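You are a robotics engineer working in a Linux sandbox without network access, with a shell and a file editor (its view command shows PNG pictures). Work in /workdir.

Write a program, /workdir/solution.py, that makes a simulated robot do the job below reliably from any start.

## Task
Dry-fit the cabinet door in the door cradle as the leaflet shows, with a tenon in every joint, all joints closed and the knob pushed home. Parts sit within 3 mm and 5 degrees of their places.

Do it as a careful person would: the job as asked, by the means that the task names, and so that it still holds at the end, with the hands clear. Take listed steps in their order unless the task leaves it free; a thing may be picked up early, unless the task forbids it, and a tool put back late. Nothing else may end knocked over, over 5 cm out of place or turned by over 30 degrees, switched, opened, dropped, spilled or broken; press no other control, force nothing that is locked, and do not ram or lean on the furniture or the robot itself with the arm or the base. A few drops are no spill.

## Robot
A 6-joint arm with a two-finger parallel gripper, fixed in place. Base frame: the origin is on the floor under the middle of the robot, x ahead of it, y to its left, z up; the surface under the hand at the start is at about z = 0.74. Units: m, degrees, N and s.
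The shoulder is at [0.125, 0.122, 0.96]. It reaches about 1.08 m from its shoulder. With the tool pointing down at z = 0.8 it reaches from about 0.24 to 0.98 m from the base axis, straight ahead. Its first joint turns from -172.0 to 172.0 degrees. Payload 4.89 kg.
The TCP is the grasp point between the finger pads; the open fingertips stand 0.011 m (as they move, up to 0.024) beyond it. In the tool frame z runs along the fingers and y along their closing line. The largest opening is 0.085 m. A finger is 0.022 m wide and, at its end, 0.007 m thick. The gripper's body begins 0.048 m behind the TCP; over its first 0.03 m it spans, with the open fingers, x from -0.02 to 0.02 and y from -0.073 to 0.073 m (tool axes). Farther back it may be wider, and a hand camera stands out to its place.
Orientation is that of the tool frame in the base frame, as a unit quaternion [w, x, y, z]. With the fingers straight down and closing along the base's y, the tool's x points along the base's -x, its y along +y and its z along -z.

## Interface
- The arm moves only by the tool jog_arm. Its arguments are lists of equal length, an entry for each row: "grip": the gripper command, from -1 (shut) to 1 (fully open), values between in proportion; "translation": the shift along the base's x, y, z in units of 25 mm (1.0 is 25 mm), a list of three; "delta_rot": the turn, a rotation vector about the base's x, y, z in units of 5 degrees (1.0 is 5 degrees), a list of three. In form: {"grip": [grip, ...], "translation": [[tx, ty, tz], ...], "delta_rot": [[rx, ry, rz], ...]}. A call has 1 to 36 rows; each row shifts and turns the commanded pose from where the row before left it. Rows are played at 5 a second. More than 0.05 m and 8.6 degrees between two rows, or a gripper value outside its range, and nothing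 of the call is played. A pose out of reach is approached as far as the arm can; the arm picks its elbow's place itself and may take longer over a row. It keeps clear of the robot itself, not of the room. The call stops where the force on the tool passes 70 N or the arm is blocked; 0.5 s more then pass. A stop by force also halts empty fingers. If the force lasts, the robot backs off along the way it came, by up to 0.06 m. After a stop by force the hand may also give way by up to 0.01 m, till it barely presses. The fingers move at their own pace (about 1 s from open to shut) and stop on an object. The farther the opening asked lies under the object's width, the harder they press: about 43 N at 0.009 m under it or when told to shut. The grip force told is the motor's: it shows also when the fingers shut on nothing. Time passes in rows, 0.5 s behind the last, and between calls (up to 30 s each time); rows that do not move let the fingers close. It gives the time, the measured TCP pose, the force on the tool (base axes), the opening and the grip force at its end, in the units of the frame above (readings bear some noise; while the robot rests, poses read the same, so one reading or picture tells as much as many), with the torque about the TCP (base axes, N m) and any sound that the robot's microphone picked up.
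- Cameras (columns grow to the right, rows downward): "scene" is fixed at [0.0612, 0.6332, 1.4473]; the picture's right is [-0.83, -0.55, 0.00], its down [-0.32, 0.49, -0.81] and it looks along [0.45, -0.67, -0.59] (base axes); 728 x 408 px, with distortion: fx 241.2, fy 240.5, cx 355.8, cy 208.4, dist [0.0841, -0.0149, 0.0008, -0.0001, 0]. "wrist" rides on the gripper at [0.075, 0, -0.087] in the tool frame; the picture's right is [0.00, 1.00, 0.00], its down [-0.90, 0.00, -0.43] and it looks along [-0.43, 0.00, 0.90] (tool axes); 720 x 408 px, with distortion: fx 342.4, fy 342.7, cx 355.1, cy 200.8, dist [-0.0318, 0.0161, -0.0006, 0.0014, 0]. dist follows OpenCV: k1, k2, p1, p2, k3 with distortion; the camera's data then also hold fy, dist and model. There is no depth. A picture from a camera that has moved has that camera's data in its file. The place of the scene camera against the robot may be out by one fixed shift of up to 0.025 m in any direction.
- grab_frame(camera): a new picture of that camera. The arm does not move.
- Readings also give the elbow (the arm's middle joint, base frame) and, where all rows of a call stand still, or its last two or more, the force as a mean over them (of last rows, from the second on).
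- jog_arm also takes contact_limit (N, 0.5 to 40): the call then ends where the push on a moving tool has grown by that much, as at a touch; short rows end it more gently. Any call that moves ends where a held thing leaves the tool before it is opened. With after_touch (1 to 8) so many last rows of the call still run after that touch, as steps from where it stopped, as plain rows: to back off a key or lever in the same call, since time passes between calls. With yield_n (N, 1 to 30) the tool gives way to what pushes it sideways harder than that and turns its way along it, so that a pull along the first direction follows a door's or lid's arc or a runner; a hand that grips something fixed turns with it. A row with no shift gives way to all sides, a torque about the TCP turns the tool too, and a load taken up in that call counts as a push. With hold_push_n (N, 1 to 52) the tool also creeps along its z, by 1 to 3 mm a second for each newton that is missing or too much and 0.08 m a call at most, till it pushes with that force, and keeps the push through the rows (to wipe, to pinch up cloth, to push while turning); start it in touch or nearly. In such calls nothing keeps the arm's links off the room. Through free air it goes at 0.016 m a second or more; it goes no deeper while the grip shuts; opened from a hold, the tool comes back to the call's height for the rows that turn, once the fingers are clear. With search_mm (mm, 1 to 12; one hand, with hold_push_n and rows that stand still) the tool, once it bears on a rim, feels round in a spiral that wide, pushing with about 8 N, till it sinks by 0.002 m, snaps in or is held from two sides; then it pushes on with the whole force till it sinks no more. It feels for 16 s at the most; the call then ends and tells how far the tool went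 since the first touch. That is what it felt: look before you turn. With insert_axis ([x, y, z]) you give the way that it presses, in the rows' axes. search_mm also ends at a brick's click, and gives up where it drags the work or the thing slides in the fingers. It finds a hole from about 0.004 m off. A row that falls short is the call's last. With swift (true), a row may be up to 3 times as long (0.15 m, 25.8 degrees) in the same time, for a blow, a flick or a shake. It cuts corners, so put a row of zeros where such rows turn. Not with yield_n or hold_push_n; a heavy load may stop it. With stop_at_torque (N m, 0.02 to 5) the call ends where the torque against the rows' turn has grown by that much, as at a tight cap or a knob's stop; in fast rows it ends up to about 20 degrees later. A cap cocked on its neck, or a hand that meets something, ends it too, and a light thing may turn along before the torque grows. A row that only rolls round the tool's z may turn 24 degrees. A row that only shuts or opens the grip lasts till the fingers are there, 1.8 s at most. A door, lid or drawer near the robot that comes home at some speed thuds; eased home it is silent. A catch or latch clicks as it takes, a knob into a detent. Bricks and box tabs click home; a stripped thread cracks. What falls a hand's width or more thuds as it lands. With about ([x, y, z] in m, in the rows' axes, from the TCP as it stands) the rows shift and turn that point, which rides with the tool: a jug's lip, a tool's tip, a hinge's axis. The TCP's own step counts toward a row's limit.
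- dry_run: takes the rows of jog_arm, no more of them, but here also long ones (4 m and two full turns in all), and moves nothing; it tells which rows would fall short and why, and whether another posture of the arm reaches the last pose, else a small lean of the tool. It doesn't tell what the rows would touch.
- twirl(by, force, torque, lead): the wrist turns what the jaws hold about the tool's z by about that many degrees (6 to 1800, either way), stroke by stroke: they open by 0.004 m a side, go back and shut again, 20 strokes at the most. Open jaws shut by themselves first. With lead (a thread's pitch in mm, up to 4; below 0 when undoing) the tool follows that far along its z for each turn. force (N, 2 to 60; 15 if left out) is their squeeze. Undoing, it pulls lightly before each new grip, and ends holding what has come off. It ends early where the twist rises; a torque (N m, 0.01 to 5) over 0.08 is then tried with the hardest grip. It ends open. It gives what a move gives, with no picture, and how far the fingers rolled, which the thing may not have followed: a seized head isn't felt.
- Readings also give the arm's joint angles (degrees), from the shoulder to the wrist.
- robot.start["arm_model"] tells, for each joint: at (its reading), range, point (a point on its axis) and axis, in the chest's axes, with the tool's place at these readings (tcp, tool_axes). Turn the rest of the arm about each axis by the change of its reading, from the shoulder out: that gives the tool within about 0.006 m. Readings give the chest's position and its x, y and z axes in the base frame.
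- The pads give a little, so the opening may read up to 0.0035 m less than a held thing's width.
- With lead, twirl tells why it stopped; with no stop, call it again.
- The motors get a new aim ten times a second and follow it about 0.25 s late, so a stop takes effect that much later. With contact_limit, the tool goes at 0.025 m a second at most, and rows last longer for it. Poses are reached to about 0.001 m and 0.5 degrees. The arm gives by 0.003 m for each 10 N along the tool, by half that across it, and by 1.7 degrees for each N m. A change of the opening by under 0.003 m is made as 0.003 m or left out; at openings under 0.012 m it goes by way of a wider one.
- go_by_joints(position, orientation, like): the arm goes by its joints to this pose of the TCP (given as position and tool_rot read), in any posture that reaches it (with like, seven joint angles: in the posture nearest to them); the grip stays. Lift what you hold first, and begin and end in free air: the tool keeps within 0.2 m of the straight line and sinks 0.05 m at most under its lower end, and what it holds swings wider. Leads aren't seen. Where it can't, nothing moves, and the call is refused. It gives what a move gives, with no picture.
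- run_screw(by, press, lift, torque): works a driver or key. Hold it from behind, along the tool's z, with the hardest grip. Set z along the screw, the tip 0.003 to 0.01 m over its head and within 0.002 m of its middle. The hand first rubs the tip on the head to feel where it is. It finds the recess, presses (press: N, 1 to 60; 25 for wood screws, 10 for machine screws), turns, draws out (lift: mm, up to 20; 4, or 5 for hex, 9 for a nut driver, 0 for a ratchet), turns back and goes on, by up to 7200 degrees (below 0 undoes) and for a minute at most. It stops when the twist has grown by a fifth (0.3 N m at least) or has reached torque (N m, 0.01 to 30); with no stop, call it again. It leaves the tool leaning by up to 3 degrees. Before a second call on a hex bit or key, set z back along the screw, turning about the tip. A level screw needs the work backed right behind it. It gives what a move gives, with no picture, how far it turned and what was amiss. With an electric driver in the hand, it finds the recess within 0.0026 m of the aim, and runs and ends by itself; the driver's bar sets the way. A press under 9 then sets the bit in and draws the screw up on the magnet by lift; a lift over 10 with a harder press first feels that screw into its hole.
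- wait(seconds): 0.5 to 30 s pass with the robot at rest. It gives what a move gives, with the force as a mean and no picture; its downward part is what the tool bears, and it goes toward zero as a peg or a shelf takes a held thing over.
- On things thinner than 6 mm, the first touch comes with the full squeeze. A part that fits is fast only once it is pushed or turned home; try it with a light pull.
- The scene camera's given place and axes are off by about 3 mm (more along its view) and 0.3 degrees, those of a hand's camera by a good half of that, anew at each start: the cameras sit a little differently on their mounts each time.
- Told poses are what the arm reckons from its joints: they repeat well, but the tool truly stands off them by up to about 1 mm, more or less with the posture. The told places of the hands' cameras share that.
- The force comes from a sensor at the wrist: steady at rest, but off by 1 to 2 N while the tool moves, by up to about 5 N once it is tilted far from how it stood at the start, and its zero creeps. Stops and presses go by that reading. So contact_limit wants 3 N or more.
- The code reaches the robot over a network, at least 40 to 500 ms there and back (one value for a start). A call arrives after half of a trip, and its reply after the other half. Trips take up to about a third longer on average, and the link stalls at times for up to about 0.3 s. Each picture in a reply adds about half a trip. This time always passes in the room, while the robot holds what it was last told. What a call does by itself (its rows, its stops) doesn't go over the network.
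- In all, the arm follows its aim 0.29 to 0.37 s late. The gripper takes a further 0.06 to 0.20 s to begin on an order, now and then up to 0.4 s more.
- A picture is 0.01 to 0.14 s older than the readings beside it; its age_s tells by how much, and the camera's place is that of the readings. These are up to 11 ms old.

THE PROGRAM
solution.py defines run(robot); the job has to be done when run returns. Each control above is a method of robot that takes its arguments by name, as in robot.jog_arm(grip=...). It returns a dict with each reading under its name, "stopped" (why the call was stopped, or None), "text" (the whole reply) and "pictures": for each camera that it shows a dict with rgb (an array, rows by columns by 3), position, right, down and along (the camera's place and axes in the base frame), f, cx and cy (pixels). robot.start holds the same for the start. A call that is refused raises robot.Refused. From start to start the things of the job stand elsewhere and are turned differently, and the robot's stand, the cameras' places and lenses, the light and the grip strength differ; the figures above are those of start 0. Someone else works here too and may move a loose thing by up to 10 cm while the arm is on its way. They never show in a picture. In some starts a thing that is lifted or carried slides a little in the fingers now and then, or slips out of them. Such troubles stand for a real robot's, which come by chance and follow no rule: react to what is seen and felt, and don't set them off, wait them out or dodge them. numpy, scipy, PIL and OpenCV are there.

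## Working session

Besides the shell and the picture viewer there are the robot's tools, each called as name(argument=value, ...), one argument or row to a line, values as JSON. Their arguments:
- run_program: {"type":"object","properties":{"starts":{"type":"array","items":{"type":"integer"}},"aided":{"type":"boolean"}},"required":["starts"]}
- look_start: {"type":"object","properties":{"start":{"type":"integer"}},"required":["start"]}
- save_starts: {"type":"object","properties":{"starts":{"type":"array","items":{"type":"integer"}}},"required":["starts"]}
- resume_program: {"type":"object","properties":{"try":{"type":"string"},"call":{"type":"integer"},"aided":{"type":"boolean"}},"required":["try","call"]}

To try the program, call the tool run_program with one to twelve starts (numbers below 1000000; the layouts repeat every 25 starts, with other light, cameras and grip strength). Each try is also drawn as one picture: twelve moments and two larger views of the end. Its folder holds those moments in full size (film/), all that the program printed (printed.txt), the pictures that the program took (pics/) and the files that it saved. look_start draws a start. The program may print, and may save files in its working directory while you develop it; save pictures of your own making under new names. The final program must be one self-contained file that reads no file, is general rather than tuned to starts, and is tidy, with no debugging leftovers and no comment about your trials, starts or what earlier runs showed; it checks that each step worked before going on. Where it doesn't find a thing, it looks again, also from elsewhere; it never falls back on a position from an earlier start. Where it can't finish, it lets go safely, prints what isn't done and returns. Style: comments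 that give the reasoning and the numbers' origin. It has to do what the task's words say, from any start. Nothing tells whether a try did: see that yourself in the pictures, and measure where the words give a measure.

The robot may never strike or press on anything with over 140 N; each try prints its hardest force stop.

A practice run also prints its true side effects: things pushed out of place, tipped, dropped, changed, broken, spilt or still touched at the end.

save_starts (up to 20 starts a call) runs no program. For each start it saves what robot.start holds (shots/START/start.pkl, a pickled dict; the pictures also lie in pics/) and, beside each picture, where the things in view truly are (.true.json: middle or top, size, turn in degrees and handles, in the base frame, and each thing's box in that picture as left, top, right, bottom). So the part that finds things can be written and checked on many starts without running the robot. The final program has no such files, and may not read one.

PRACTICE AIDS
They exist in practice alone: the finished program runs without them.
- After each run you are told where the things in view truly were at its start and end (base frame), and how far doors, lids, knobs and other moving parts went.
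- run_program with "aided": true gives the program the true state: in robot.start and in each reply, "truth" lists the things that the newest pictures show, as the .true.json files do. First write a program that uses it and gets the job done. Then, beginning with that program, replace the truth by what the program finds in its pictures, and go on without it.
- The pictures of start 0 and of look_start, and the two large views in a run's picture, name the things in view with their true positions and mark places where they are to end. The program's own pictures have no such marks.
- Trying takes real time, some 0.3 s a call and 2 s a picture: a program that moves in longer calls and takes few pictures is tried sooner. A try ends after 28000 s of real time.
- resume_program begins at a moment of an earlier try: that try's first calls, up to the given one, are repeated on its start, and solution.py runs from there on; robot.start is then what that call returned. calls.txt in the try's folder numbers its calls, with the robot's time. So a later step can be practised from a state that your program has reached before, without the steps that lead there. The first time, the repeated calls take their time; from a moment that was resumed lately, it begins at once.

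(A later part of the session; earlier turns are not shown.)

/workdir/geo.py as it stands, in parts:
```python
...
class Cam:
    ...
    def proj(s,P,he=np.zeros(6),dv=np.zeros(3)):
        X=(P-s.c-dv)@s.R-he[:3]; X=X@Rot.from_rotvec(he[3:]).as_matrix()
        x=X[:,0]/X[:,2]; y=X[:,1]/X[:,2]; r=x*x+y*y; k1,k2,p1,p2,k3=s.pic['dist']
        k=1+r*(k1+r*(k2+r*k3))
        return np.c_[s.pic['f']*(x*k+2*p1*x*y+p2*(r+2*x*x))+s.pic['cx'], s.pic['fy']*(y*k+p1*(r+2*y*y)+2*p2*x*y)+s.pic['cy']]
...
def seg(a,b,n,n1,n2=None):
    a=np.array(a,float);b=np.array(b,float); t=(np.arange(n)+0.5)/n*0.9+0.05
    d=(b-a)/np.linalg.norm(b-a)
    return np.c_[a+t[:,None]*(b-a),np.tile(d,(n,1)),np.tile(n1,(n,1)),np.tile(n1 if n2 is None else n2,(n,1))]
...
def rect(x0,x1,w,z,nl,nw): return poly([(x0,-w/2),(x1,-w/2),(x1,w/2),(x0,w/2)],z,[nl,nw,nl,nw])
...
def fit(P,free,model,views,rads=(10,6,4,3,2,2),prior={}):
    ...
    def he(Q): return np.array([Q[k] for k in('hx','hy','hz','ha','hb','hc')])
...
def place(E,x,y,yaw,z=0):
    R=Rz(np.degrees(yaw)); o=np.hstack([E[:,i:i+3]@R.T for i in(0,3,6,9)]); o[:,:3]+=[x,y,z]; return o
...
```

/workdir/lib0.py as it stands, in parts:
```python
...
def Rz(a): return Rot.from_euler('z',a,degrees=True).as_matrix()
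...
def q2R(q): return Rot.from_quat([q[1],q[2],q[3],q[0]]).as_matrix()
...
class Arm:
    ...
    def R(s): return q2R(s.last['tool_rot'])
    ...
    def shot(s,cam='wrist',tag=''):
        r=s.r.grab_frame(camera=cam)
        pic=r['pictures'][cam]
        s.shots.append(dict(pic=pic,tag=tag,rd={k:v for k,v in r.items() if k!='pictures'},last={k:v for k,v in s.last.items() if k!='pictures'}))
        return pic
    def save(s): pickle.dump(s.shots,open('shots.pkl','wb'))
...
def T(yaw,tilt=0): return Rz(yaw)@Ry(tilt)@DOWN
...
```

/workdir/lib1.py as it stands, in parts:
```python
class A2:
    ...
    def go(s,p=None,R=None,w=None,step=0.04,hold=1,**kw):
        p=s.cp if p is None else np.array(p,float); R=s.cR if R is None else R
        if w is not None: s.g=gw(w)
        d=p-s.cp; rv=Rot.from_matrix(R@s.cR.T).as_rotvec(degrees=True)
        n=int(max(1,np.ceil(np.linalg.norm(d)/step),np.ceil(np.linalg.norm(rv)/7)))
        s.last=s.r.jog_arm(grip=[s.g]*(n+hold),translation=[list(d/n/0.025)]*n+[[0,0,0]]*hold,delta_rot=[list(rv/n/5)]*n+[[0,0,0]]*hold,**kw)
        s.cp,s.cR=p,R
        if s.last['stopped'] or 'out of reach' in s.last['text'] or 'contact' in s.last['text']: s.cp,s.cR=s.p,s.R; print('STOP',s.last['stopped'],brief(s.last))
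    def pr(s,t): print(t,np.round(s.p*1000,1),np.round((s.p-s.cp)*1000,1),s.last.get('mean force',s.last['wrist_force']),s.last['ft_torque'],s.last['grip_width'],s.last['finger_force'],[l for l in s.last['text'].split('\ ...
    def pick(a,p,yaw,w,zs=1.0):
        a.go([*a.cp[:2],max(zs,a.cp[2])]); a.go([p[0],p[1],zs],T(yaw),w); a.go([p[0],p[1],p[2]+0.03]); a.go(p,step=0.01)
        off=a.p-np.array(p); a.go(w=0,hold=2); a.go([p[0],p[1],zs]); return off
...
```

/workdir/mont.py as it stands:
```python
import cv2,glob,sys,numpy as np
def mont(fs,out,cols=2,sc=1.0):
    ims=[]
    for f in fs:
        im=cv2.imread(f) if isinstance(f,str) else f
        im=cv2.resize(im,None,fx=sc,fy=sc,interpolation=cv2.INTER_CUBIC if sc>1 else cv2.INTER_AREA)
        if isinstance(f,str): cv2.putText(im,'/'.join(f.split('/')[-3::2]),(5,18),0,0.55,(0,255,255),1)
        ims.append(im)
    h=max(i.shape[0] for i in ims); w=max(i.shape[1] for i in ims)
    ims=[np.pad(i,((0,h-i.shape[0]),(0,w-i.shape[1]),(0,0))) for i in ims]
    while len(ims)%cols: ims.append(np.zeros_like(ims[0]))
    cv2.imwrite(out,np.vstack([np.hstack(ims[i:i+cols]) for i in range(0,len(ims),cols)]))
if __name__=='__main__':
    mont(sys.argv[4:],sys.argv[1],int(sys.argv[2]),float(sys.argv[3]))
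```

View /tmp/m0.png

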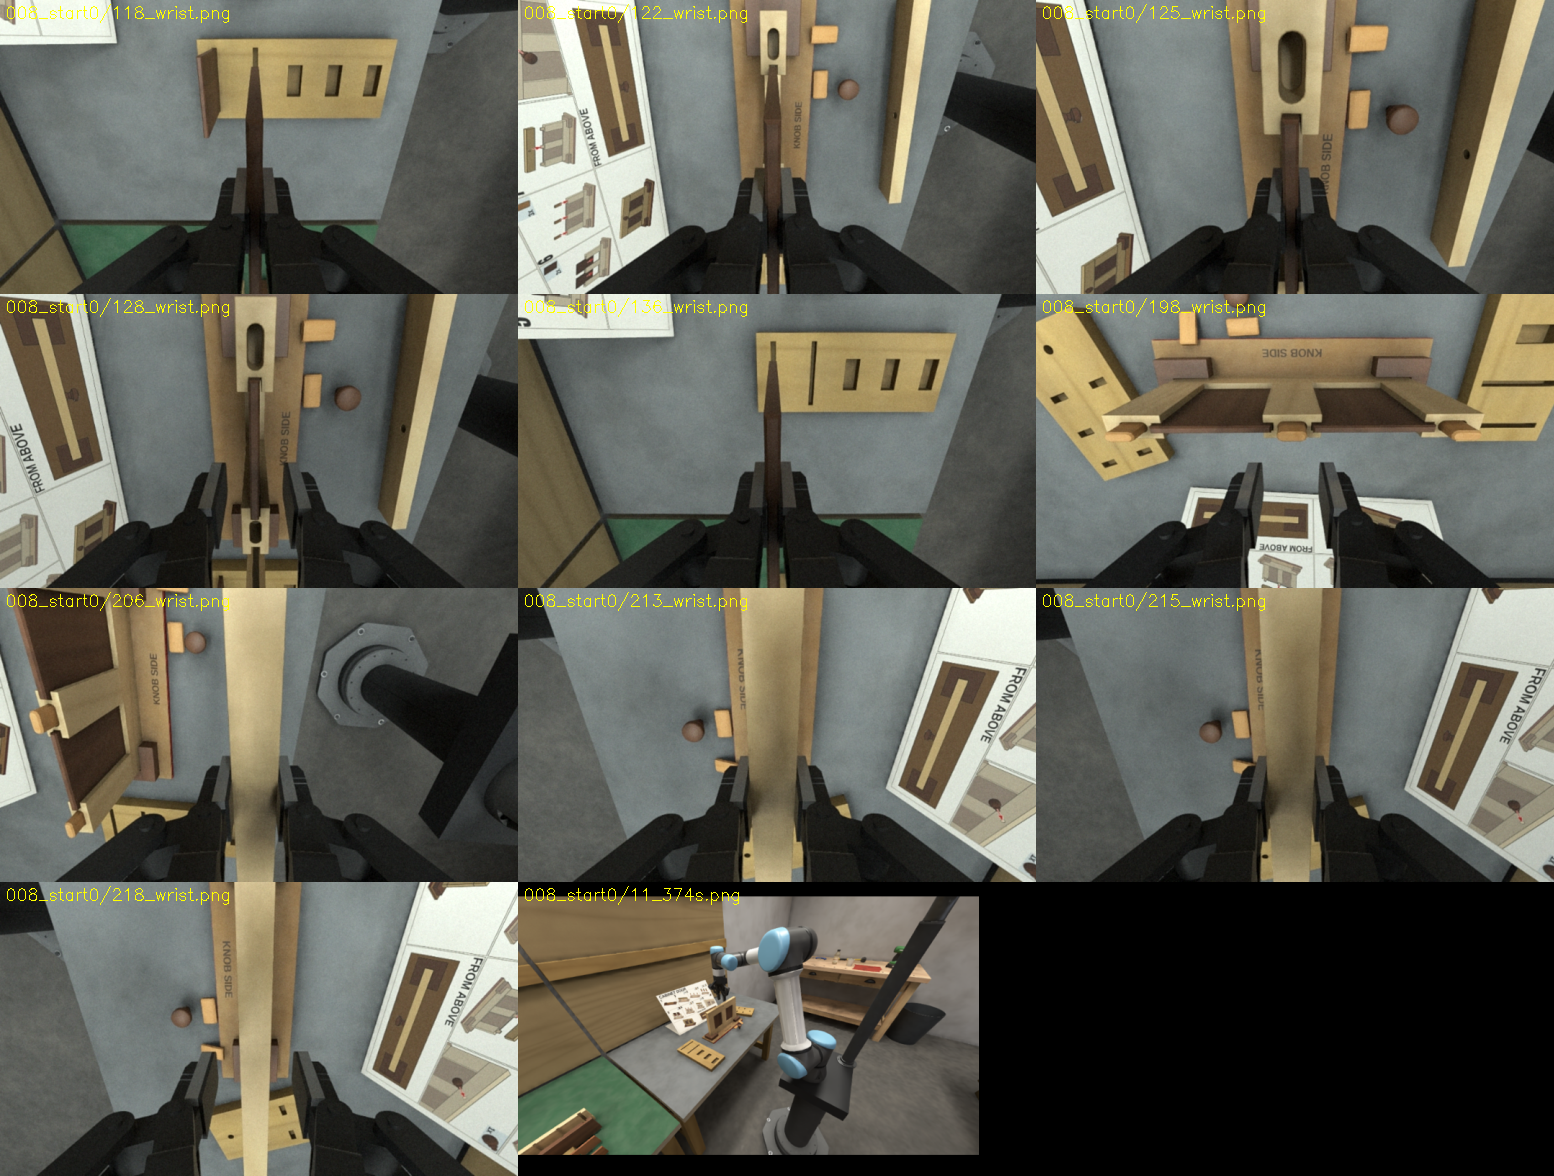

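```bash
cd /workdir; cat > g2.py <<'E'
from geo import *
from mont import mont
S=pickle.load(open('runs/005_start0/shots.pkl','rb'))
P0=pickle.load(open('P0.pkl','rb')); H={k:P0[k] for k in ['hx','hy','hz','ha','hb','hc']}; he=np.array(list(H.values()))
def back(cam,uv,p0,n):
    p=cam.pic; K=np.array([[p['f'],0,p['cx']],[0,p['fy'],p['cy']],[0,0,1]])
    x=cv2.undistortPoints(np.array(uv,float).reshape(-1,1,2),K,np.array(p['dist'])).reshape(-1,2)
    d=np.c_[x,np.ones(len(x))]@Rot.from_rotvec(he[3:]).as_matrix().T@cam.R.T; c=cam.c+cam.R@he[:3]
    return c+d*(((p0-c)@n)/(d@n))[:,None]
# bore
P=dict(H,x=.524,y=-.125,a=np.radians(96),z=.786,bx=0,bz=.013,br=.0053)
def model(Q):
    q=type('q',(),Q); a=np.linspace(0,2*np.pi,24,endpoint=False)
    c=np.c_[q.bx+q.br*np.cos(a),-.01+0*a,q.z-q.bz+q.br*np.sin(a),-np.sin(a),0*a,np.cos(a),np.tile([0,-1,0,0,-1,0],(24,1))]
    return {'b':place(np.vstack([rect(-.15,.15,.02,q.z,60,8),c]),q.x,q.y,q.a)}
V=[(Cam(S[i]['pic']),['b']) for i in(31,32)]
fit(P,['x','y','a'],model,V,rads=(6,4)); fit(P,['x','y','a','z','bx','bz','br'],model,V,rads=(4,3,2,2)); print({k:round(float(v)*1000,2) for k,v in P.items()})
# knob silhouettes
ims=[]
for i in(28,29):
    cam=Cam(S[i]['pic']); im=cam.pic['rgb'].astype(float); 
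    # width of the dark shape per row
    out=[]
    for v in range(158,250,3):
        row=im[v,310:400]; m=(row[:,2]<0.72*row[:,0]+8)&(row.sum(1)<330)&(row[:,2]<0.9*row[:,0])
        out.append(int(m.sum()))
    prof=[(.004,0),(.005,.001),(.005,.014),(.009,.014),(.009,.017),(.006,.021),(.006,.024),(.014,.029),(.014,.035),(.009,.039),(0,.04)]
    sc=8; crop=cv2.resize(cam.pic['rgb'][150:270,310:400,::-1],None,fx=sc,fy=sc,interpolation=cv2.INTER_CUBIC); crop=(255*(crop/255.)**.55).astype(np.uint8)
    if i==29:
      for r,z in prof:
        a=np.linspace(0,2*np.pi,40)
        for u in cam.proj(np.c_[.607+r*np.cos(a),-.161+r*np.sin(a),.7407+z+0*a],he): cv2.circle(crop,(int((u[0]-310+.5)*sc),int((u[1]-150+.5)*sc)),1,(0,255,0),-1)
    ims.append(crop)
mont(ims,'/tmp/m0.png',2)
S8=pickle.load(open('runs/008_start0/shots.pkl','rb'))
cam=Cam(S8[4]['pic']); print(S8[4]['tag'])
def loc(P,c,yaw): return np.round(((P-c)@Rz(yaw))*1000,1)
uv=np.array([[756-518,333-294],[956-518,334-294],[760-518,412-294],[933-518,412-294],[810-518,342-294],[817-518,342-294],[808-518,405-294],[845-518,359-294],[858-518,359-294],[843-518,390-294],[855-518,390-294],[885-518,359-294],[899-518,359-294],[924-518,359-294],[940-518,359-294]])/0.72
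print(loc(back(cam,uv,np.array([0,0,.7647]),np.array([0,0,1])),[.65,.2,.764],-90))
S6=pickle.load(open('runs/006_start0/shots.pkl','rb'))
cam=Cam(S6[6]['pic'])
uv=np.array([[134,690-588],[450,694-588],[185,765-588],[249,714-588],[262,714-588],[325,715-588],[340,715-588],[400,716-588],[418,716-588]])/0.72
print(loc(back(cam,uv,np.array([0,0,.7647]),np.array([0,0,1])),[.74,-.38,.764],-71))
print(loc(np.array([[0.706,-0.358,0],[0.758,-0.34,0],[.727,-.419,0],[.779,-.401,0],[.831,-.383,0]]),[.74,-.38,0],-71))
E
python3 g2.py
```

```text
n 312 med 0.25405928193554894
n 312 med 0.11631021914150617
{'hx': 0.37, 'hy': -0.07, 'hz': 0.52, 'ha': 0.12, 'hb': 1.69, 'hc': 2.2, 'x': 523.41, 'y': -124.28, 'a': 1670.7, 'z': 785.5, 'bx': -0.33, 'bz': 13.63, 'br': 4.99}
held
[[  59.9  144.2    0.7]
 [  59.1 -144.9    0.7]
 [ -59.5  141.3    0.7]
 [ -59.8 -144.2    0.7]
 [  47.7   66.     0.7]
 [  47.7   55.8    0.7]
 [ -47.8   63.4    0.7]
 [  23.9   12.1    0.7]
 [  23.9   -7.4    0.7]
 [ -23.2    9.6    0.7]
 [ -23.2   -9.4    0.7]
 [  24.1  -48.1    0.7]
 [  24.1  -69.3    0.7]
 [  24.3 -107.2    0.7]
 [  24.3 -131.6    0.7]]
[[-6.060e+01 -1.081e+02  7.000e-01]
 [-5.890e+01  1.099e+02  7.000e-01]
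 [-1.000e-01 -8.020e+01  7.000e-01]
 [-4.330e+01 -2.950e+01  7.000e-01]
 [-4.340e+01 -2.020e+01  7.000e-01]
 [-4.280e+01  2.470e+01  7.000e-01]
 [-4.290e+01  3.550e+01  7.000e-01]
 [-4.230e+01  7.910e+01  7.000e-01]
 [-4.240e+01  9.230e+01  7.000e-01]]
[[-31.9 -25.    0. ]
 [-32.   30.    0. ]
 [ 32.6 -25.    0. ]
 [ 32.6  30.    0. ]
 [ 32.5  85.1   0. ]]
```

View /tmp/m0.png

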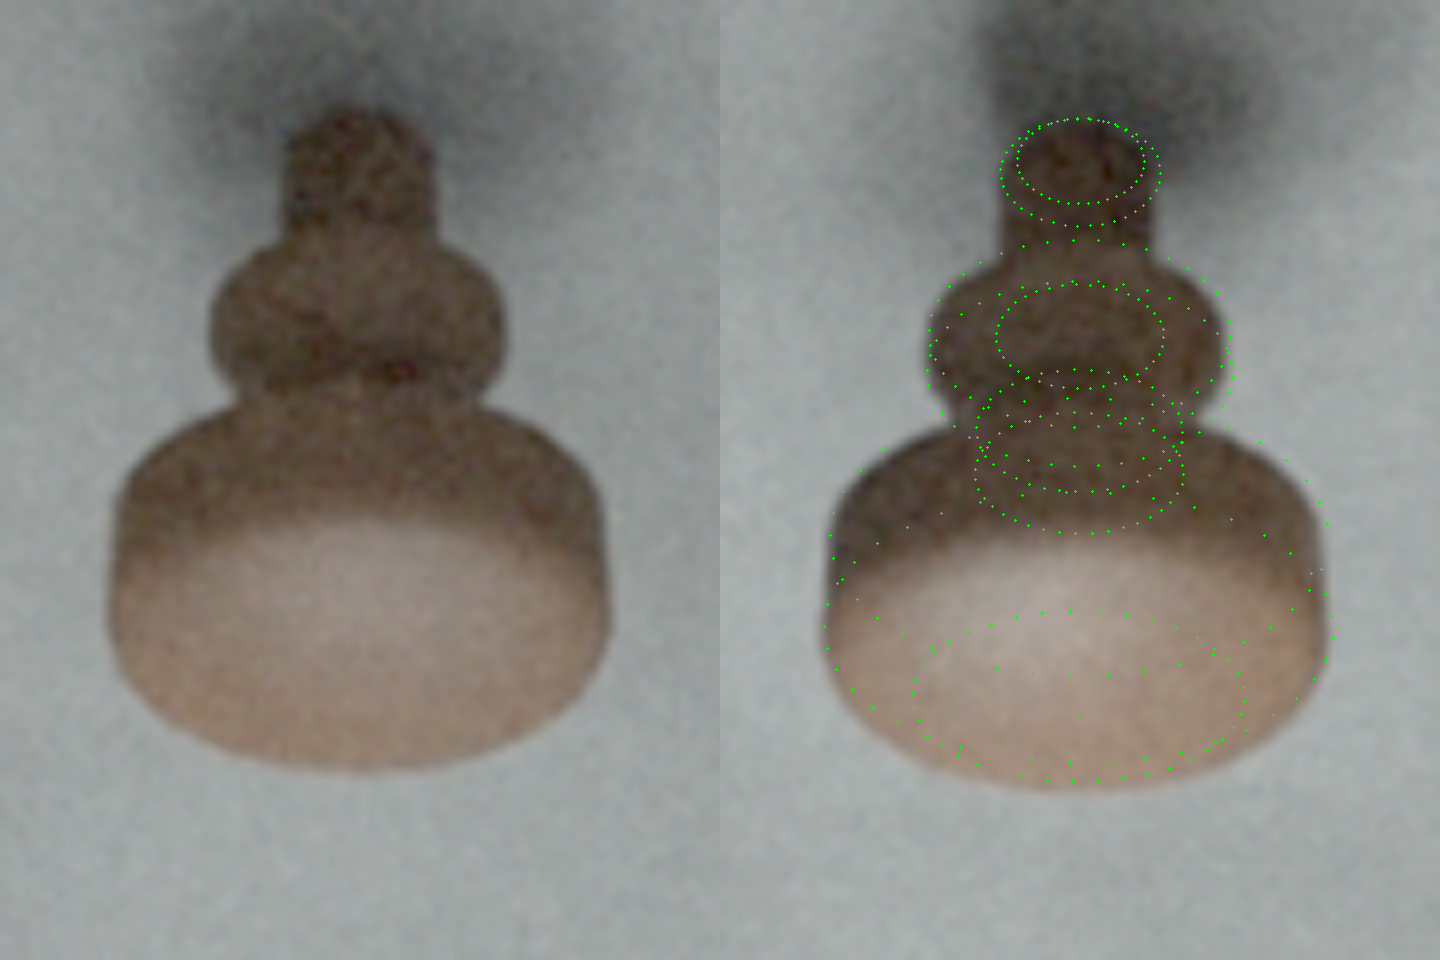

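```bash
cd /workdir; cat > main.py <<'E'
def run(robot):
    a=A2(robot)
    X,Y=0.7099,-0.1
    a.go([0.6,-0.13,1.03],T(0),0.05); a.go([0.56,-0.1,0.99],T(0,-45)); a.shot(tag='hole')
    a.go([0.6,-0.13,1.0],T(0))
    a.pick([0.6067,-0.161,0.785],0,0.045,zs=0.95); a.shot(tag='held')
    a.go([0.6,Y,0.9385],T(0,-90)); a.go([0.645,Y,0.9385]); a.pr('aim'); a.shot(tag='aim')
    a.go([0.652,Y,0.9385]); a.pr('aim');
    for k in range(12):
        a.go([0.654+0.002*k,Y,0.9385],hold=3); a.pr('push')
        if k in(4,11): a.shot(tag='push')
    a.go(w=0.05,hold=2); a.pr('open'); a.go([0.6,Y,0.9385]); a.shot(tag='after')
    a.go([0.6,Y,1.0]); a.go([0.69,Y,1.0],T(0,20),0.085); a.shot(tag='top')
    a.save()
E
cat lib0.py lib1.py main.py > solution.py
```

```text
(no output)
```

resume_program(
  try="008_start0",
  call=179,
  aided=true,
)

```text
start 0: the program ran to its end; ended at 439 s after 35 calls; force stops 0; side effects: none; picture: runs/009_start0/film.png
truly, at the start (base frame, m): plain door stile middle [0.817, -0.089, 0.762], turned 100.0 degrees; bored door stile middle [0.524, -0.125, 0.762], turned 96.0 degrees; door end rail middle [0.55, 0.08, 0.795], turned 67.0 degrees; beech tenon middle [0.706, -0.358, 0.772], turned -71.0 degrees; beech tenon middle [0.779, -0.401, 0.772], turned -71.0 degrees; twin-grooved rail middle [0.551, 0.352, 0.795], turned -156.0 degrees; beech tenon middle [0.727, -0.419, 0.772], turned -71.0 degrees; door end rail middle [0.893, 0.206, 0.795], turned -136.0 degrees; beech tenon middle [0.758, -0.34, 0.772], turned -71.0 degrees; walnut door panel middle [0.71, 0.2, 0.81], turned -90.0 degrees; walnut door panel middle [0.77, 0.2, 0.81], turned -90.0 degrees; walnut door knob middle [0.607, -0.161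, 0.76], turned 156.0 degrees; tenon block middle [0.74, -0.38, 0.752], turned -71.0 degrees; rail stand middle [0.65, 0.2, 0.752], turned -90.0 degrees; cabinet door leaflet middle [1.001, -0.071, 0.873], turned -94.0 degrees
truly, at the end (base frame, m): plain door stile middle [0.71, -0.1, 0.774], turned 90.0 degrees; bored door stile middle [0.711, -0.1, 0.929], turned -90.0 degrees; door end rail middle [0.71, -0.227, 0.852], turned 90.0 degrees; beech tenon middle [0.642, -0.23, 0.751], turned -90.0 degrees; twin-grooved rail middle [0.71, -0.1, 0.852], turned -90.0 degrees; door end rail middle [0.71, 0.027, 0.852], turned -90.0 degrees; beech tenon middle [0.641, -0.162, 0.744], turned 2.0 degrees; walnut door panel middle [0.71, -0.164, 0.851], turned -90.0 degrees; walnut door panel middle [0.71, -0.036, 0.851], turned -90.0 degrees; walnut door knob middle [0.556, -0.111, 0.751], turned 40.0 degrees; cabinet door leaflet middle [1.001, -0.071, 0.873], turned -94.0 degrees; tenon block middle [0.74, -0.38, 0.752], turned -71.0 degrees; rail stand middle [0.65, 0.2, 0.752], turned -90.0 degrees
aim [ 646.1 -101.1  938.3] [ 1.1 -1.1 -0.2] [1.6, 1.4, 1.3] [0.03, 0.21, -0.2] 0.0276 42.7 []
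aim [ 653.5 -101.3  938.2] [ 1.5 -1.3 -0.3] [2.1, 1.9, 1.5] [0.01, 0.25, -0.27] 0.0276 42.6 []
push [ 654.8 -101.4  938.3] [ 0.8 -1.4 -0.2] [2.21, 1.41, 1.35] [0.02, 0.24, -0.19] 0.0276 43.0 []
push [ 657.  -101.1  938.2] [ 1.  -1.1 -0.3] [1.87, 1.39, 1.31] [0.02, 0.2, -0.21] 0.0276 43.2 []
push [ 659.3 -101.6  938.4] [ 1.3 -1.6 -0.1] [1.76, 1.67, 1.46] [0.01, 0.23, -0.24] 0.0276 42.8 []
push [ 661.  -101.3  938.6] [ 1.  -1.3  0.1] [1.84, 1.67, 1.38] [0.03, 0.24, -0.19] 0.0276 42.3 []
push [ 663.1 -101.4  938.6] [ 1.1 -1.4  0.1] [1.89, 1.97, 1.4] [0.0, 0.24, -0.28] 0.0276 42.7 []
push [ 665.4 -101.5  938.4] [ 1.4 -1.5 -0.1] [1.9, 1.78, 1.4] [0.02, 0.23, -0.27] 0.0276 42.7 []
push [ 666.8 -101.6  938.3] [ 0.8 -1.6 -0.2] [1.78, 1.8, 1.4] [0.0, 0.23, -0.26] 0.0276 43.3 []
push [ 669.  -101.4  938.5] [ 1.  -1.4  0. ] [1.76, 1.92, 1.46] [0.01, 0.24, -0.27] 0.0276 42.8 []
push [ 671.3 -101.   938.4] [ 1.3 -1.  -0.1] [1.93, 1.89, 1.36] [0.02, 0.23, -0.29] 0.0276 43.0 []
push [ 672.6 -101.3  938.2] [ 0.6 -1.3 -0.3] [1.72, 1.98, 1.27] [0.02, 0.23, -0.27] 0.0276 42.3 []
push [ 675.  -101.   938.4] [ 1.  -1.  -0.1] [1.73, 1.92, 1.28] [0.04, 0.22, -0.28] 0.0276 42.7 []
push [ 677.  -101.7  938.4] [ 1.  -1.7 -0.1] [1.76, 1.88, 1.44] [0.01, 0.24, -0.24] 0.0276 43.0 []
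open [ 677.  -101.7  938.4] [ 1.  -1.7 -0.1] [1.98, 1.78, 1.48] [0.01, 0.22, -0.25] 0.0495 0.1 ['heard: thud']
```

```bash
cd /workdir; python3 mont.py /tmp/m0.png 3 0.72 $(ls runs/009_start0/pics/*wrist.png | tail -n 7) runs/009_start0/film/08*
```

```text
(no output)
```

View /tmp/m0.png

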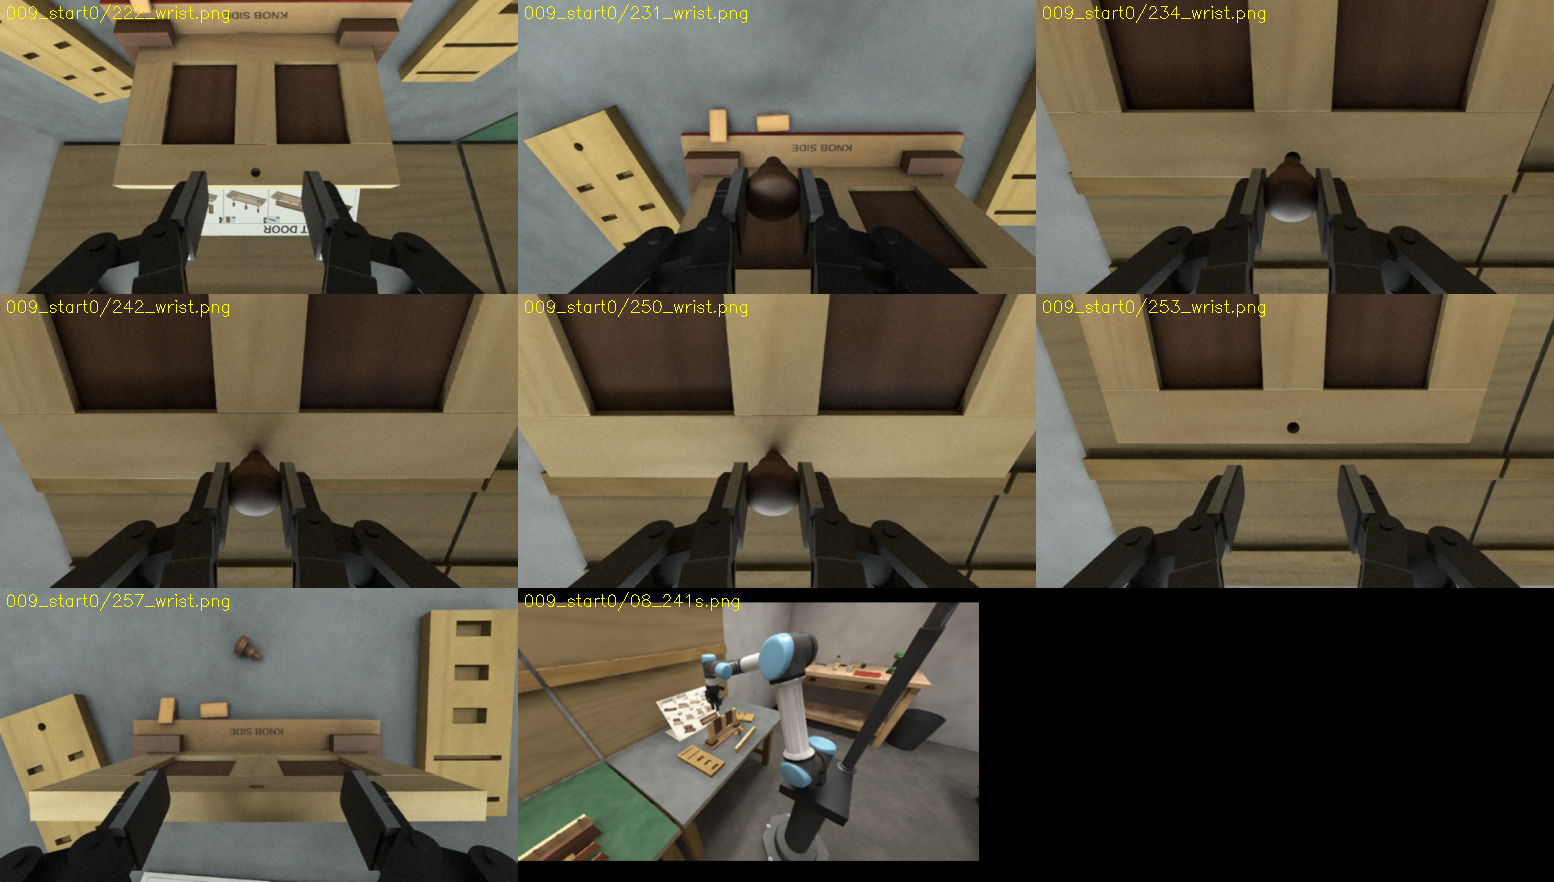

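```bash
cd /workdir; cat > g3.py <<'E'
from geo import *
from mont import mont
from lib0 import *
S=pickle.load(open('runs/009_start0/shots.pkl','rb'))
P0=pickle.load(open('P0.pkl','rb')); H={k:P0[k] for k in ['hx','hy','hz','ha','hb','hc']}; he=np.array(list(H.values()))
print([s['tag'] for s in S])
def model(Q):
    q=type('q',(),Q); a=np.linspace(0,2*np.pi,24,endpoint=False)
    c=np.c_[q.bx+q.br*np.cos(a),-.01+0*a,q.z-q.bz+q.br*np.sin(a),-np.sin(a),0*a,np.cos(a),np.tile([0,-1,0,0,-1,0],(24,1))]
    n=[0,-1,0]
    e=[seg([-.15,-.01,q.z],[.15,-.01,q.z],60,n),seg([-.105,-.01,q.z-.045],[-.025,-.01,q.z-.045],20,n),seg([.105,-.01,q.z-.045],[.025,-.01,q.z-.045],20,n)]+[seg([s,-.01,q.z-.045],[s,-.01,q.z],10,n) for s in(-.15,.15)]
    return {'b':place(np.vstack(e+[c]),q.x,q.y,q.a),'f':place(np.vstack(e),q.x,q.y,q.a)}
for vs in([(0,'b')],[(5,'b')],[(0,'b'),(5,'b'),(2,'f')]):
    P=dict(H,x=.71,y=-.1,a=np.radians(-90),z=.952,bx=0,bz=.0135,br=.005)
    V=[(Cam(S[i]['pic']),[n]) for i,n in vs]
    fit(P,['x','y','a','z'],model,V,rads=(6,4)); fit(P,['x','y','a','z','bx','bz','br'],model,V,rads=(4,3,2,2)); print({k:round(float(v)*1000,2) for k,v in P.items() if k[0]!='h'})
ims=[]
for i in (1,2,3):
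    ims.append(cv2.resize((255*(S[i]['pic']['rgb'][190:320,300:410,::-1]/255.)**.6).astype(np.uint8),None,fx=4,fy=4,interpolation=cv2.INTER_CUBIC))
ims.append(cv2.resize(S[6]['pic']['rgb'][35:100,315:370,::-1],None,fx=8,fy=8,interpolation=cv2.INTER_CUBIC))
mont(ims,'/tmp/m0.png',4)
for s in S:
    R=q2R(s['last']['tool_rot']); c=Cam(s['pic']); print(np.round(R.T@(c.c-np.array(s['last']['position']))*1000,1),np.round(Rot.from_matrix(R.T@c.R).as_euler('zyx',degrees=True),2), np.round(Rot.from_matrix(R@T(0,-90).T).as_rotvec(degrees=True),2))
E
python3 g3.py
```

```text
['hole', 'held', 'aim', 'push', 'push', 'after', 'top']
n 123 med 0.12537205593645137
n 120 med 0.08473315956677202
{'x': 709.6, 'y': -100.39, 'a': -1562.63, 'z': 952.67, 'bx': -0.53, 'bz': 13.68, 'br': 4.96}
n 144 med 0.230425639660047
n 144 med 0.11638029839394248
{'x': 710.36, 'y': -99.26, 'a': -1573.28, 'z': 952.91, 'bx': 0.39, 'bz': 13.9, 'br': 4.97}
n 380 med 0.31319167661942476
n 375 med 0.19027745822854564
{'x': 709.48, 'y': -100.19, 'a': -1565.2, 'z': 952.81, 'bx': -0.53, 'bz': 14.04, 'br': 4.95}
[ 74.9   0.2 -87.9] [ 8.993e+01 -2.553e+01 -6.000e-02] [-0.   45.08 -0.33]
[ 75.6   0.1 -88.2] [ 8.997e+01 -2.554e+01 -2.000e-02] [-0.09 90.   -0.45]
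[ 74.1   0.  -87.5] [ 8.993e+01 -2.553e+01 -8.000e-02] [-0.    2.27 -0.16]
[ 74.5  -0.3 -87.3] [ 8.994e+01 -2.552e+01 -8.000e-02] [-0.    2.27 -0.16]
[ 74.    0.1 -87.3] [ 8.995e+01 -2.553e+01 -7.000e-02] [-0.    2.27 -0.16]
[ 74.3   0.2 -87.4] [ 8.994e+01 -2.553e+01 -6.000e-02] [-0.    2.27 -0.16]
[ 75.3   0.2 -87.7] [ 8.994e+01 -2.552e+01 -2.000e-02] [-1.0000e-01  1.1226e+02 -2.9000e-01]
```

View /tmp/m0.png

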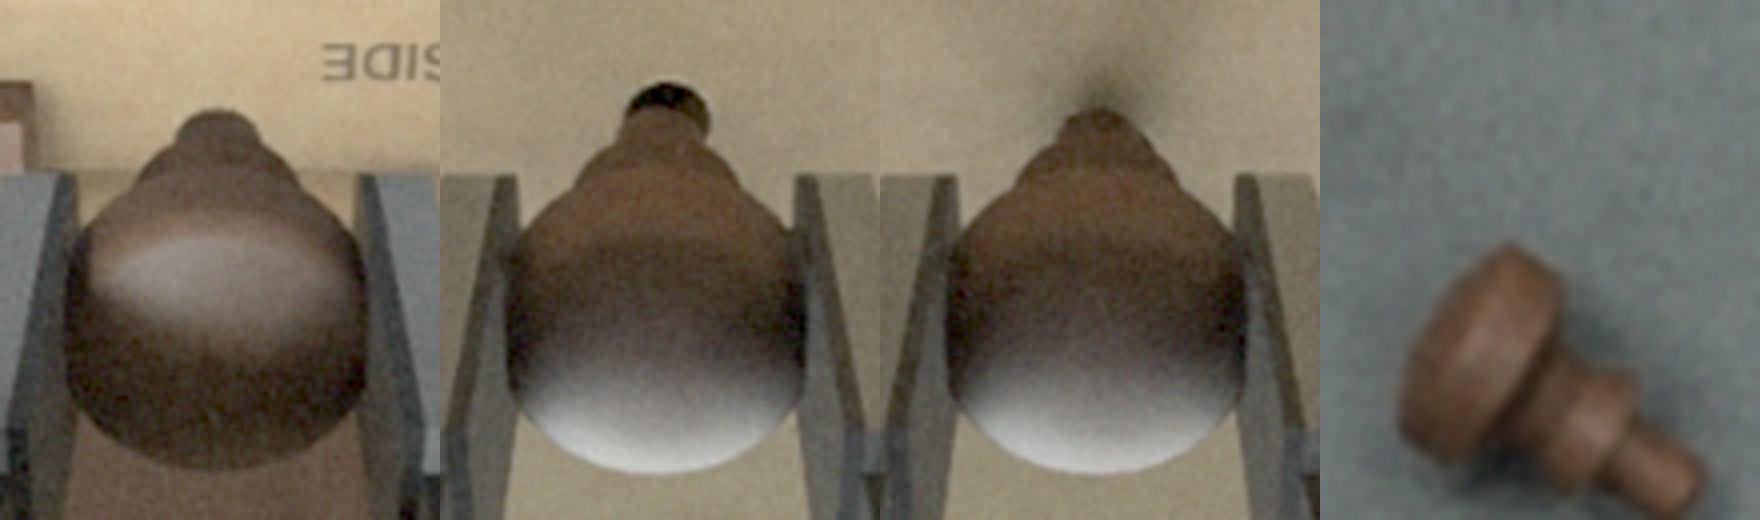

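```bash
cd /workdir; cat > g4.py <<'E'
from geo import *
from lib0 import *
S=pickle.load(open('runs/009_start0/shots.pkl','rb'))
print(S[2]['last']['text'][:900])
print(open('runs/009_start0/printed.txt').read()[:600])
for run in('005','006','008'):
    S=pickle.load(open(f'runs/{run}_start0/shots.pkl','rb'))
    M=Rot.from_euler('zyx',[90,-25.53,0],degrees=True).as_matrix()
    A=[];b=[]
    for s in S:
        c=Cam(s['pic']); R=c.R@M.T
        A.append(np.c_[R,np.eye(3)]); b.append(c.c-np.array(s['last']['position']))
    A=np.vstack(A);b=np.concatenate(b); x=np.linalg.lstsq(A,b,rcond=None)[0]
    print(run,np.round(x*1000,2),np.round((A@x-b).reshape(-1,3).std(0)*1000,2), np.round(np.mean([Rot.from_matrix(q2R(s['last']['tool_rot']).T@Cam(s['pic']).R).as_euler('zyx',degrees=True) for s in S],0),3))
for i in range(12):
    d=pickle.load(open(f'shots/{i}/start.pkl','rb')); c=Cam(d['pictures']['wrist']); R=q2R(d['tool_rot'])
    print(i,np.round(R.T@(c.c-d['position'])*1000,1),np.round(Rot.from_matrix(R.T@c.R).as_euler('zyx',degrees=True),2), d['pictures']['wrist']['cx'],d['pictures']['wrist']['dist'])
E
python3 g4.py
```

```text
time_s: 402.0
position: [0.6461, -0.1011, 0.9383]
tool_rot: [0.693, 0.001, 0.721, -0.001]
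wrist_force: [1.6, 1.4, 1.3]
ft_torque: [0.03, 0.21, -0.2]
grip_width: 0.0276
finger_force: 42.7
joint angles: [-38.2, 48.7, 0.0, 130.0, 265.9, 51.9, -1.8]
elbow: [0.3151, -0.1922, 1.2399]
joints allow a turn about the tool's z of: [170.0, -170.0]
chest position: [-0.0002, -0.0001, 0.96]
chest axes: [[1.0, 0.0, 0.0], [0.0, 1.0, 0.0], [0.0, 0.0, 1.0]]
aim [ 646.1 -101.1  938.3] [ 1.1 -1.1 -0.2] [1.6, 1.4, 1.3] [0.03, 0.21, -0.2] 0.0276 42.7 []
aim [ 653.5 -101.3  938.2] [ 1.5 -1.3 -0.3] [2.1, 1.9, 1.5] [0.01, 0.25, -0.27] 0.0276 42.6 []
push [ 654.8 -101.4  938.3] [ 0.8 -1.4 -0.2] [2.21, 1.41, 1.35] [0.02, 0.24, -0.19] 0.0276 43.0 []
push [ 657.  -101.1  938.2] [ 1.  -1.1 -0.3] [1.87, 1.39, 1.31] [0.02, 0.2, -0.21] 0.0276 43.2 []
push [ 659.3 -101.6  938.4] [ 1.3 -1.6 -0.1] [1.76, 1.67, 1.46] [0.01, 0.23, -0.24] 0.0276 42.8 []
push [ 661.  -101.3  938.6] [ 1.  -1.3  0.1] [1.84, 1.67, 1.38] [0.03, 0.24, -0.19] 0.0276 42.3 []
push [ 663.1 -10
005 [ 7.512e+01 -1.000e-02 -8.720e+01 -1.700e-01  1.800e-01  8.100e-01] [0.14 0.1  0.15] [ 9.0006e+01 -2.5509e+01  3.9000e-02]
006 [ 7.521e+01  2.000e-02 -7.923e+01 -2.100e-01  2.000e-02  8.630e+00] [0.14 0.17 0.19] [ 9.0010e+01 -2.5475e+01  4.9000e-02]
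008 [ 7.5180e+01 -0.0000e+00 -1.2497e+02 -1.1000e-01  1.6000e-01 -3.7020e+01] [0.16 0.09 0.19] [ 8.9976e+01 -2.5435e+01  9.0000e-03]
0 [ 75.4   0.3 -87.9] [ 8.996e+01 -2.556e+01  7.000e-02] 355.1 [-0.0318  0.0161 -0.0006  0.0014  0.    ]
1 [ 74.7   0.1 -88.3] [ 9.003e+01 -2.544e+01  3.000e-02] 355.1 [-0.0318  0.0161 -0.0006  0.0014  0.    ]
2 [ 75.4   0.  -88.2] [ 9.003e+01 -2.542e+01  9.000e-02] 355.1 [-0.0318  0.0161 -0.0006  0.0014  0.    ]
3 [ 75.1   0.5 -88.1] [ 9.003e+01 -2.556e+01  8.000e-02] 355.1 [-0.0318  0.0161 -0.0006  0.0014  0.    ]
4 [ 75.2   0.5 -87.9] [ 90.08 -25.54  -0.  ] 355.1 [-0.0318  0.0161 -0.0006  0.0014  0.    ]
5 [ 74.8   0.3 -87.7] [ 89.98 -25.53   0.09] 355.1 [-0.0318  0.0161 -0.0006  0.0014  0.    ]
6 [ 75.3  -0.4 -87.9] [ 9.001e+01 -2.549e+01  4.000e-02] 355.1 [-0.0318  0.0161 -0.0006  0.0014  0.    ]
7 [ 74.9  -0.4 -88.2] [ 9.002e+01 -2.553e+01 -2.000e-02] 355.1 [-0.0318  0.0161 -0.0006  0.0014  0.    ]
8 [ 74.8  -0.3 -87.9] [ 90.04 -25.49   0.14] 355.1 [-0.0318  0.0161 -0.0006  0.0014  0.    ]
9 [ 75.4  -0.4 -88.3] [ 9.011e+01 -2.540e+01 -3.000e-02] 355.1 [-0.0318  0.0161 -0.0006  0.0014  0.    ]
10 [ 74.8   0.1 -88. ] [ 9.006e+01 -2.537e+01  2.000e-02] 355.1 [-0.0318  0.0161 -0.0006  0.0014  0.    ]
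11 [ 74.7   0.1 -88. ] [ 8.996e+01 -2.542e+01  2.000e-02] 355.1 [-0.0318  0.0161 -0.0006  0.0014  0.    ]
```

```bash
cd /workdir; cat >> lib1.py <<'E'
def aim(a,p,R,off,tol=0.0002,n=6):
    # off: tip in tool frame; p: wanted tip place
    a.go(p-R@off,R,hold=2)
    for i in range(n):
        e=p-(a.p+a.R@off); er=Rot.from_matrix(R@a.R.T).as_rotvec(degrees=True)
        if np.linalg.norm(e)<tol*1.7: break
        a.go(a.cp+0.7*e,hold=2)
    print('aimed',i,np.round((p-(a.p+a.R@off))*1000,2),np.round(er,2))
E
cat > main.py <<'E'
def run(robot):
    a=A2(robot)
    a.go([0.6,-0.13,1.03],T(0),0.045); R=T(0,30)
    head=np.array([0.6067,-0.161,0.7725]); a.go([0.6,-0.16,0.95],R); aim(a,head+[0,0,0.03],R,np.array([0,0,0.012])); a.shot(tag='pre'); a.go(a.cp-[0,0,0.03],step=0.01,hold=2)
    off=a.R.T@(np.array([0.6067,-0.161,0.74])-a.p); off[1]=0; print(off)
    a.go(w=0,hold=2); a.go([0.6,-0.16,0.95]); a.shot(tag='held')
    R=T(0,-60); a.go([0.6,-0.1,0.96],R); aim(a,np.array([0.69,-0.0997,0.938]),R,off); a.shot(tag='aim'); aim(a,np.array([0.698,-0.0997,0.938]),R,off); a.shot(tag='aim')
    for k in range(16):
        a.go(a.cp+[0.003,0,0],hold=3); print(np.round((a.p+a.R@off)*1000,1),end=' '); a.pr('push')
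        if k in(2,5,10,15): a.shot(tag='push')
        if a.last['mean force'][0]<-12: break
    a.go(a.cp-[0.003*(k+1)-0.016,0,0],step=0.003); a.pr('back'); a.shot(tag='back')
    a.go(w=0.05,hold=2); a.pr('open'); a.go(a.cp-0.05*R[:,2]); a.shot(tag='after')
    a.go([0.6,-0.1,1.0]); a.go([0.67,-0.1,1.0],T(0,20),0.085); a.shot(tag='top')
    a.save()
E
cat lib0.py lib1.py main.py > solution.py
```

```text
(no output)
```

resume_program(
  try="008_start0",
  call=179,
  aided=true,
)

```text
start 0: the program ran to its end; ended at 474 s after 59 calls; force stops 0; side effects: none; picture: runs/010_start0/film.png
truly, at the start (base frame, m): plain door stile middle [0.817, -0.089, 0.762], turned 100.0 degrees; bored door stile middle [0.524, -0.125, 0.762], turned 96.0 degrees; door end rail middle [0.55, 0.08, 0.795], turned 67.0 degrees; beech tenon middle [0.706, -0.358, 0.772], turned -71.0 degrees; beech tenon middle [0.779, -0.401, 0.772], turned -71.0 degrees; twin-grooved rail middle [0.551, 0.352, 0.795], turned -156.0 degrees; beech tenon middle [0.727, -0.419, 0.772], turned -71.0 degrees; door end rail middle [0.893, 0.206, 0.795], turned -136.0 degrees; beech tenon middle [0.758, -0.34, 0.772], turned -71.0 degrees; walnut door panel middle [0.71, 0.2, 0.81], turned -90.0 degrees; walnut door panel middle [0.77, 0.2, 0.81], turned -90.0 degrees; walnut door knob middle [0.607, -0.161, 0.76], turned 156.0 degrees; tenon block middle [0.74, -0.38, 0.752], turned -71.0 degrees; rail stand middle [0.65, 0.2, 0.752], turned -90.0 degrees; cabinet door leaflet middle [1.001, -0.071, 0.873], turned -94.0 degrees
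truly, at the end (base frame, m): plain door stile middle [0.711, -0.1, 0.775], turned 90.0 degrees; bored door stile middle [0.738, -0.099, 0.929], turned -90.0 degrees; door end rail middle [0.723, -0.227, 0.853], turned 89.0 degrees; beech tenon middle [0.642, -0.23, 0.751], turned -90.0 degrees; twin-grooved rail middle [0.723, -0.099, 0.853], turned -90.0 degrees; door end rail middle [0.722, 0.027, 0.853], turned -90.0 degrees; beech tenon middle [0.641, -0.162, 0.744], turned 2.0 degrees; walnut door panel middle [0.723, -0.164, 0.851], turned -90.0 degrees; walnut door panel middle [0.722, -0.036, 0.851], turned -90.0 degrees; walnut door knob middle [0.595, -0.097, 0.76], turned 46.0 degrees; cabinet door leaflet middle [1.001, -0.071, 0.873], turned -94.0 degrees; tenon block middle [0.74, -0.38, 0.752], turned -71.0 degrees; rail stand middle [0.65, 0.2, 0.752], turned -90.0 degrees
aimed 5 [ 0.2  -0.38  0.19] [ 0.25 -0.02  0.05]
[-0.01633869  0.          0.04043905]
aimed 5 [-0.2   0.28  0.59] [-0.03  0.1   0.51]
aimed 5 [ 0.6  -0.32 -0.31] [-0.03  0.1   0.51]
[700.9 -99.3 938.6] push [657.7 -98.9 944.6] [ 1.4 -0.3 -0.1] [1.57, 2.01, 0.65] [-0.13, 0.23, -0.25] 0.0273 42.7 []
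[703.  -98.9 938.6] push [659.8 -98.5 944.6] [ 0.5  0.1 -0.1] [1.42, 1.86, 0.79] [-0.12, 0.23, -0.23] 0.0273 42.9 []
[706.3 -99.  938.5] push [663.1 -98.6 944.5] [ 0.8 -0.  -0.2] [1.28, 2.05, 0.65] [-0.13, 0.17, -0.25] 0.0273 42.8 []
[709.1 -99.7 938.6] push [665.9 -99.3 944.6] [ 0.6 -0.7 -0.1] [1.38, 1.92, 0.59] [-0.1, 0.17, -0.21] 0.0273 42.5 []
[712.3 -99.6 938.5] push [669.1 -99.3 944.5] [ 0.8 -0.7 -0.2] [1.57, 1.97, 0.74] [-0.11, 0.23, -0.24] 0.0273 42.6 []
[715.5 -99.  938.6] push [672.3 -98.6 944.6] [ 1.  -0.  -0.1] [1.56, 1.87, 0.58] [-0.1, 0.15, -0.2] 0.0273 42.7 []
[718.1 -99.1 938.7] push [674.9 -98.8 944.7] [ 0.6 -0.2  0. ] [1.52, 1.85, 0.62] [-0.12, 0.17, -0.19] 0.0273 42.7 []
[721.9 -99.4 938.6] push [678.7 -99.  944.6] [ 1.4 -0.4 -0.1] [1.53, 1.86, 0.66] [-0.09, 0.19, -0.23] 0.0273 42.6 []
[723.8 -99.1 938.5] push [680.6 -98.7 944.5] [ 0.3 -0.1 -0.2] [1.44, 1.95, 0.48] [-0.12, 0.18, -0.24] 0.0273 43.0 []
[727.6 -99.4 938.7] push [684.4 -99.  944.7] [ 1.1 -0.4  0. ] [1.46, 2.02, 0.4] [-0.11, 0.16, -0.26] 0.0273 43.0 []
[730.3 -99.4 938.6] push [687.1 -99.  944.6] [ 0.8 -0.4 -0.1] [1.54, 2.07, 0.6] [-0.11, 0.15, -0.27] 0.0273 42.8 []
[732.7 -99.2 938.9] push [689.5 -98.8 944.9] [ 0.2 -0.2  0.2] [1.27, 1.6, 0.7] [-0.12, 0.13, -0.26] 0.0273 43.4 []
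[736.5 -99.4 938.9] push [693.3 -99.  944.9] [ 1.  -0.4  0.2] [0.86, 1.72, 1.07] [-0.1, 0.12, -0.26] 0.0273 43.1 []
[739.  -99.9 938.7] push [695.8 -99.5 944.7] [ 0.5 -0.9  0. ] [0.51, 1.66, 1.23] [-0.11, 0.19, -0.24] 0.0273 42.6 []
[742.  -99.7 938.3] push [698.8 -99.3 944.3] [ 0.5 -0.7 -0.4] [0.77, 1.16, 2.17] [-0.11, 0.12, -0.28] 0.0273 42.6 []
[744.9 -99.2 938.4] push [701.7 -98.9 944.4] [ 0.4 -0.3 -0.3] [0.6, 0.72, 1.0] [-0.13, 0.17, -0.29] 0.0273 42.2 []
back [670.2 -99.1 944.5] [ 0.9 -0.5 -0.2] [1.9, 2.2, 0.4] [-0.13, 0.19, -0.27] 0.0273 42.7 []
open [670.2 -99.  944.5] [ 0.9 -0.4 -0.2] [2.01, 2.3, 0.7] [-0.13, 0.24, -0.31] 0.0504 0.1 []
```

```bash
cd /workdir; head -8 runs/010_start0/printed.txt; python3 mont.py /tmp/m0.png 3 0.72 $(ls runs/010_start0/pics/*wrist.png | tail -n 9)
```

```text
aimed 5 [ 0.2  -0.38  0.19] [ 0.25 -0.02  0.05]
[-0.01633869  0.          0.04043905]
aimed 5 [-0.2   0.28  0.59] [-0.03  0.1   0.51]
aimed 5 [ 0.6  -0.32 -0.31] [-0.03  0.1   0.51]
[700.9 -99.3 938.6] push [657.7 -98.9 944.6] [ 1.4 -0.3 -0.1] [1.57, 2.01, 0.65] [-0.13, 0.23, -0.25] 0.0273 42.7 []
[703.  -98.9 938.6] push [659.8 -98.5 944.6] [ 0.5  0.1 -0.1] [1.42, 1.86, 0.79] [-0.12, 0.23, -0.23] 0.0273 42.9 []
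[706.3 -99.  938.5] push [663.1 -98.6 944.5] [ 0.8 -0.  -0.2] [1.28, 2.05, 0.65] [-0.13, 0.17, -0.25] 0.0273 42.8 []
[709.1 -99.7 938.6] push [665.9 -99.3 944.6] [ 0.6 -0.7 -0.1] [1.38, 1.92, 0.59] [-0.1, 0.17, -0.21] 0.0273 42.5 []
```

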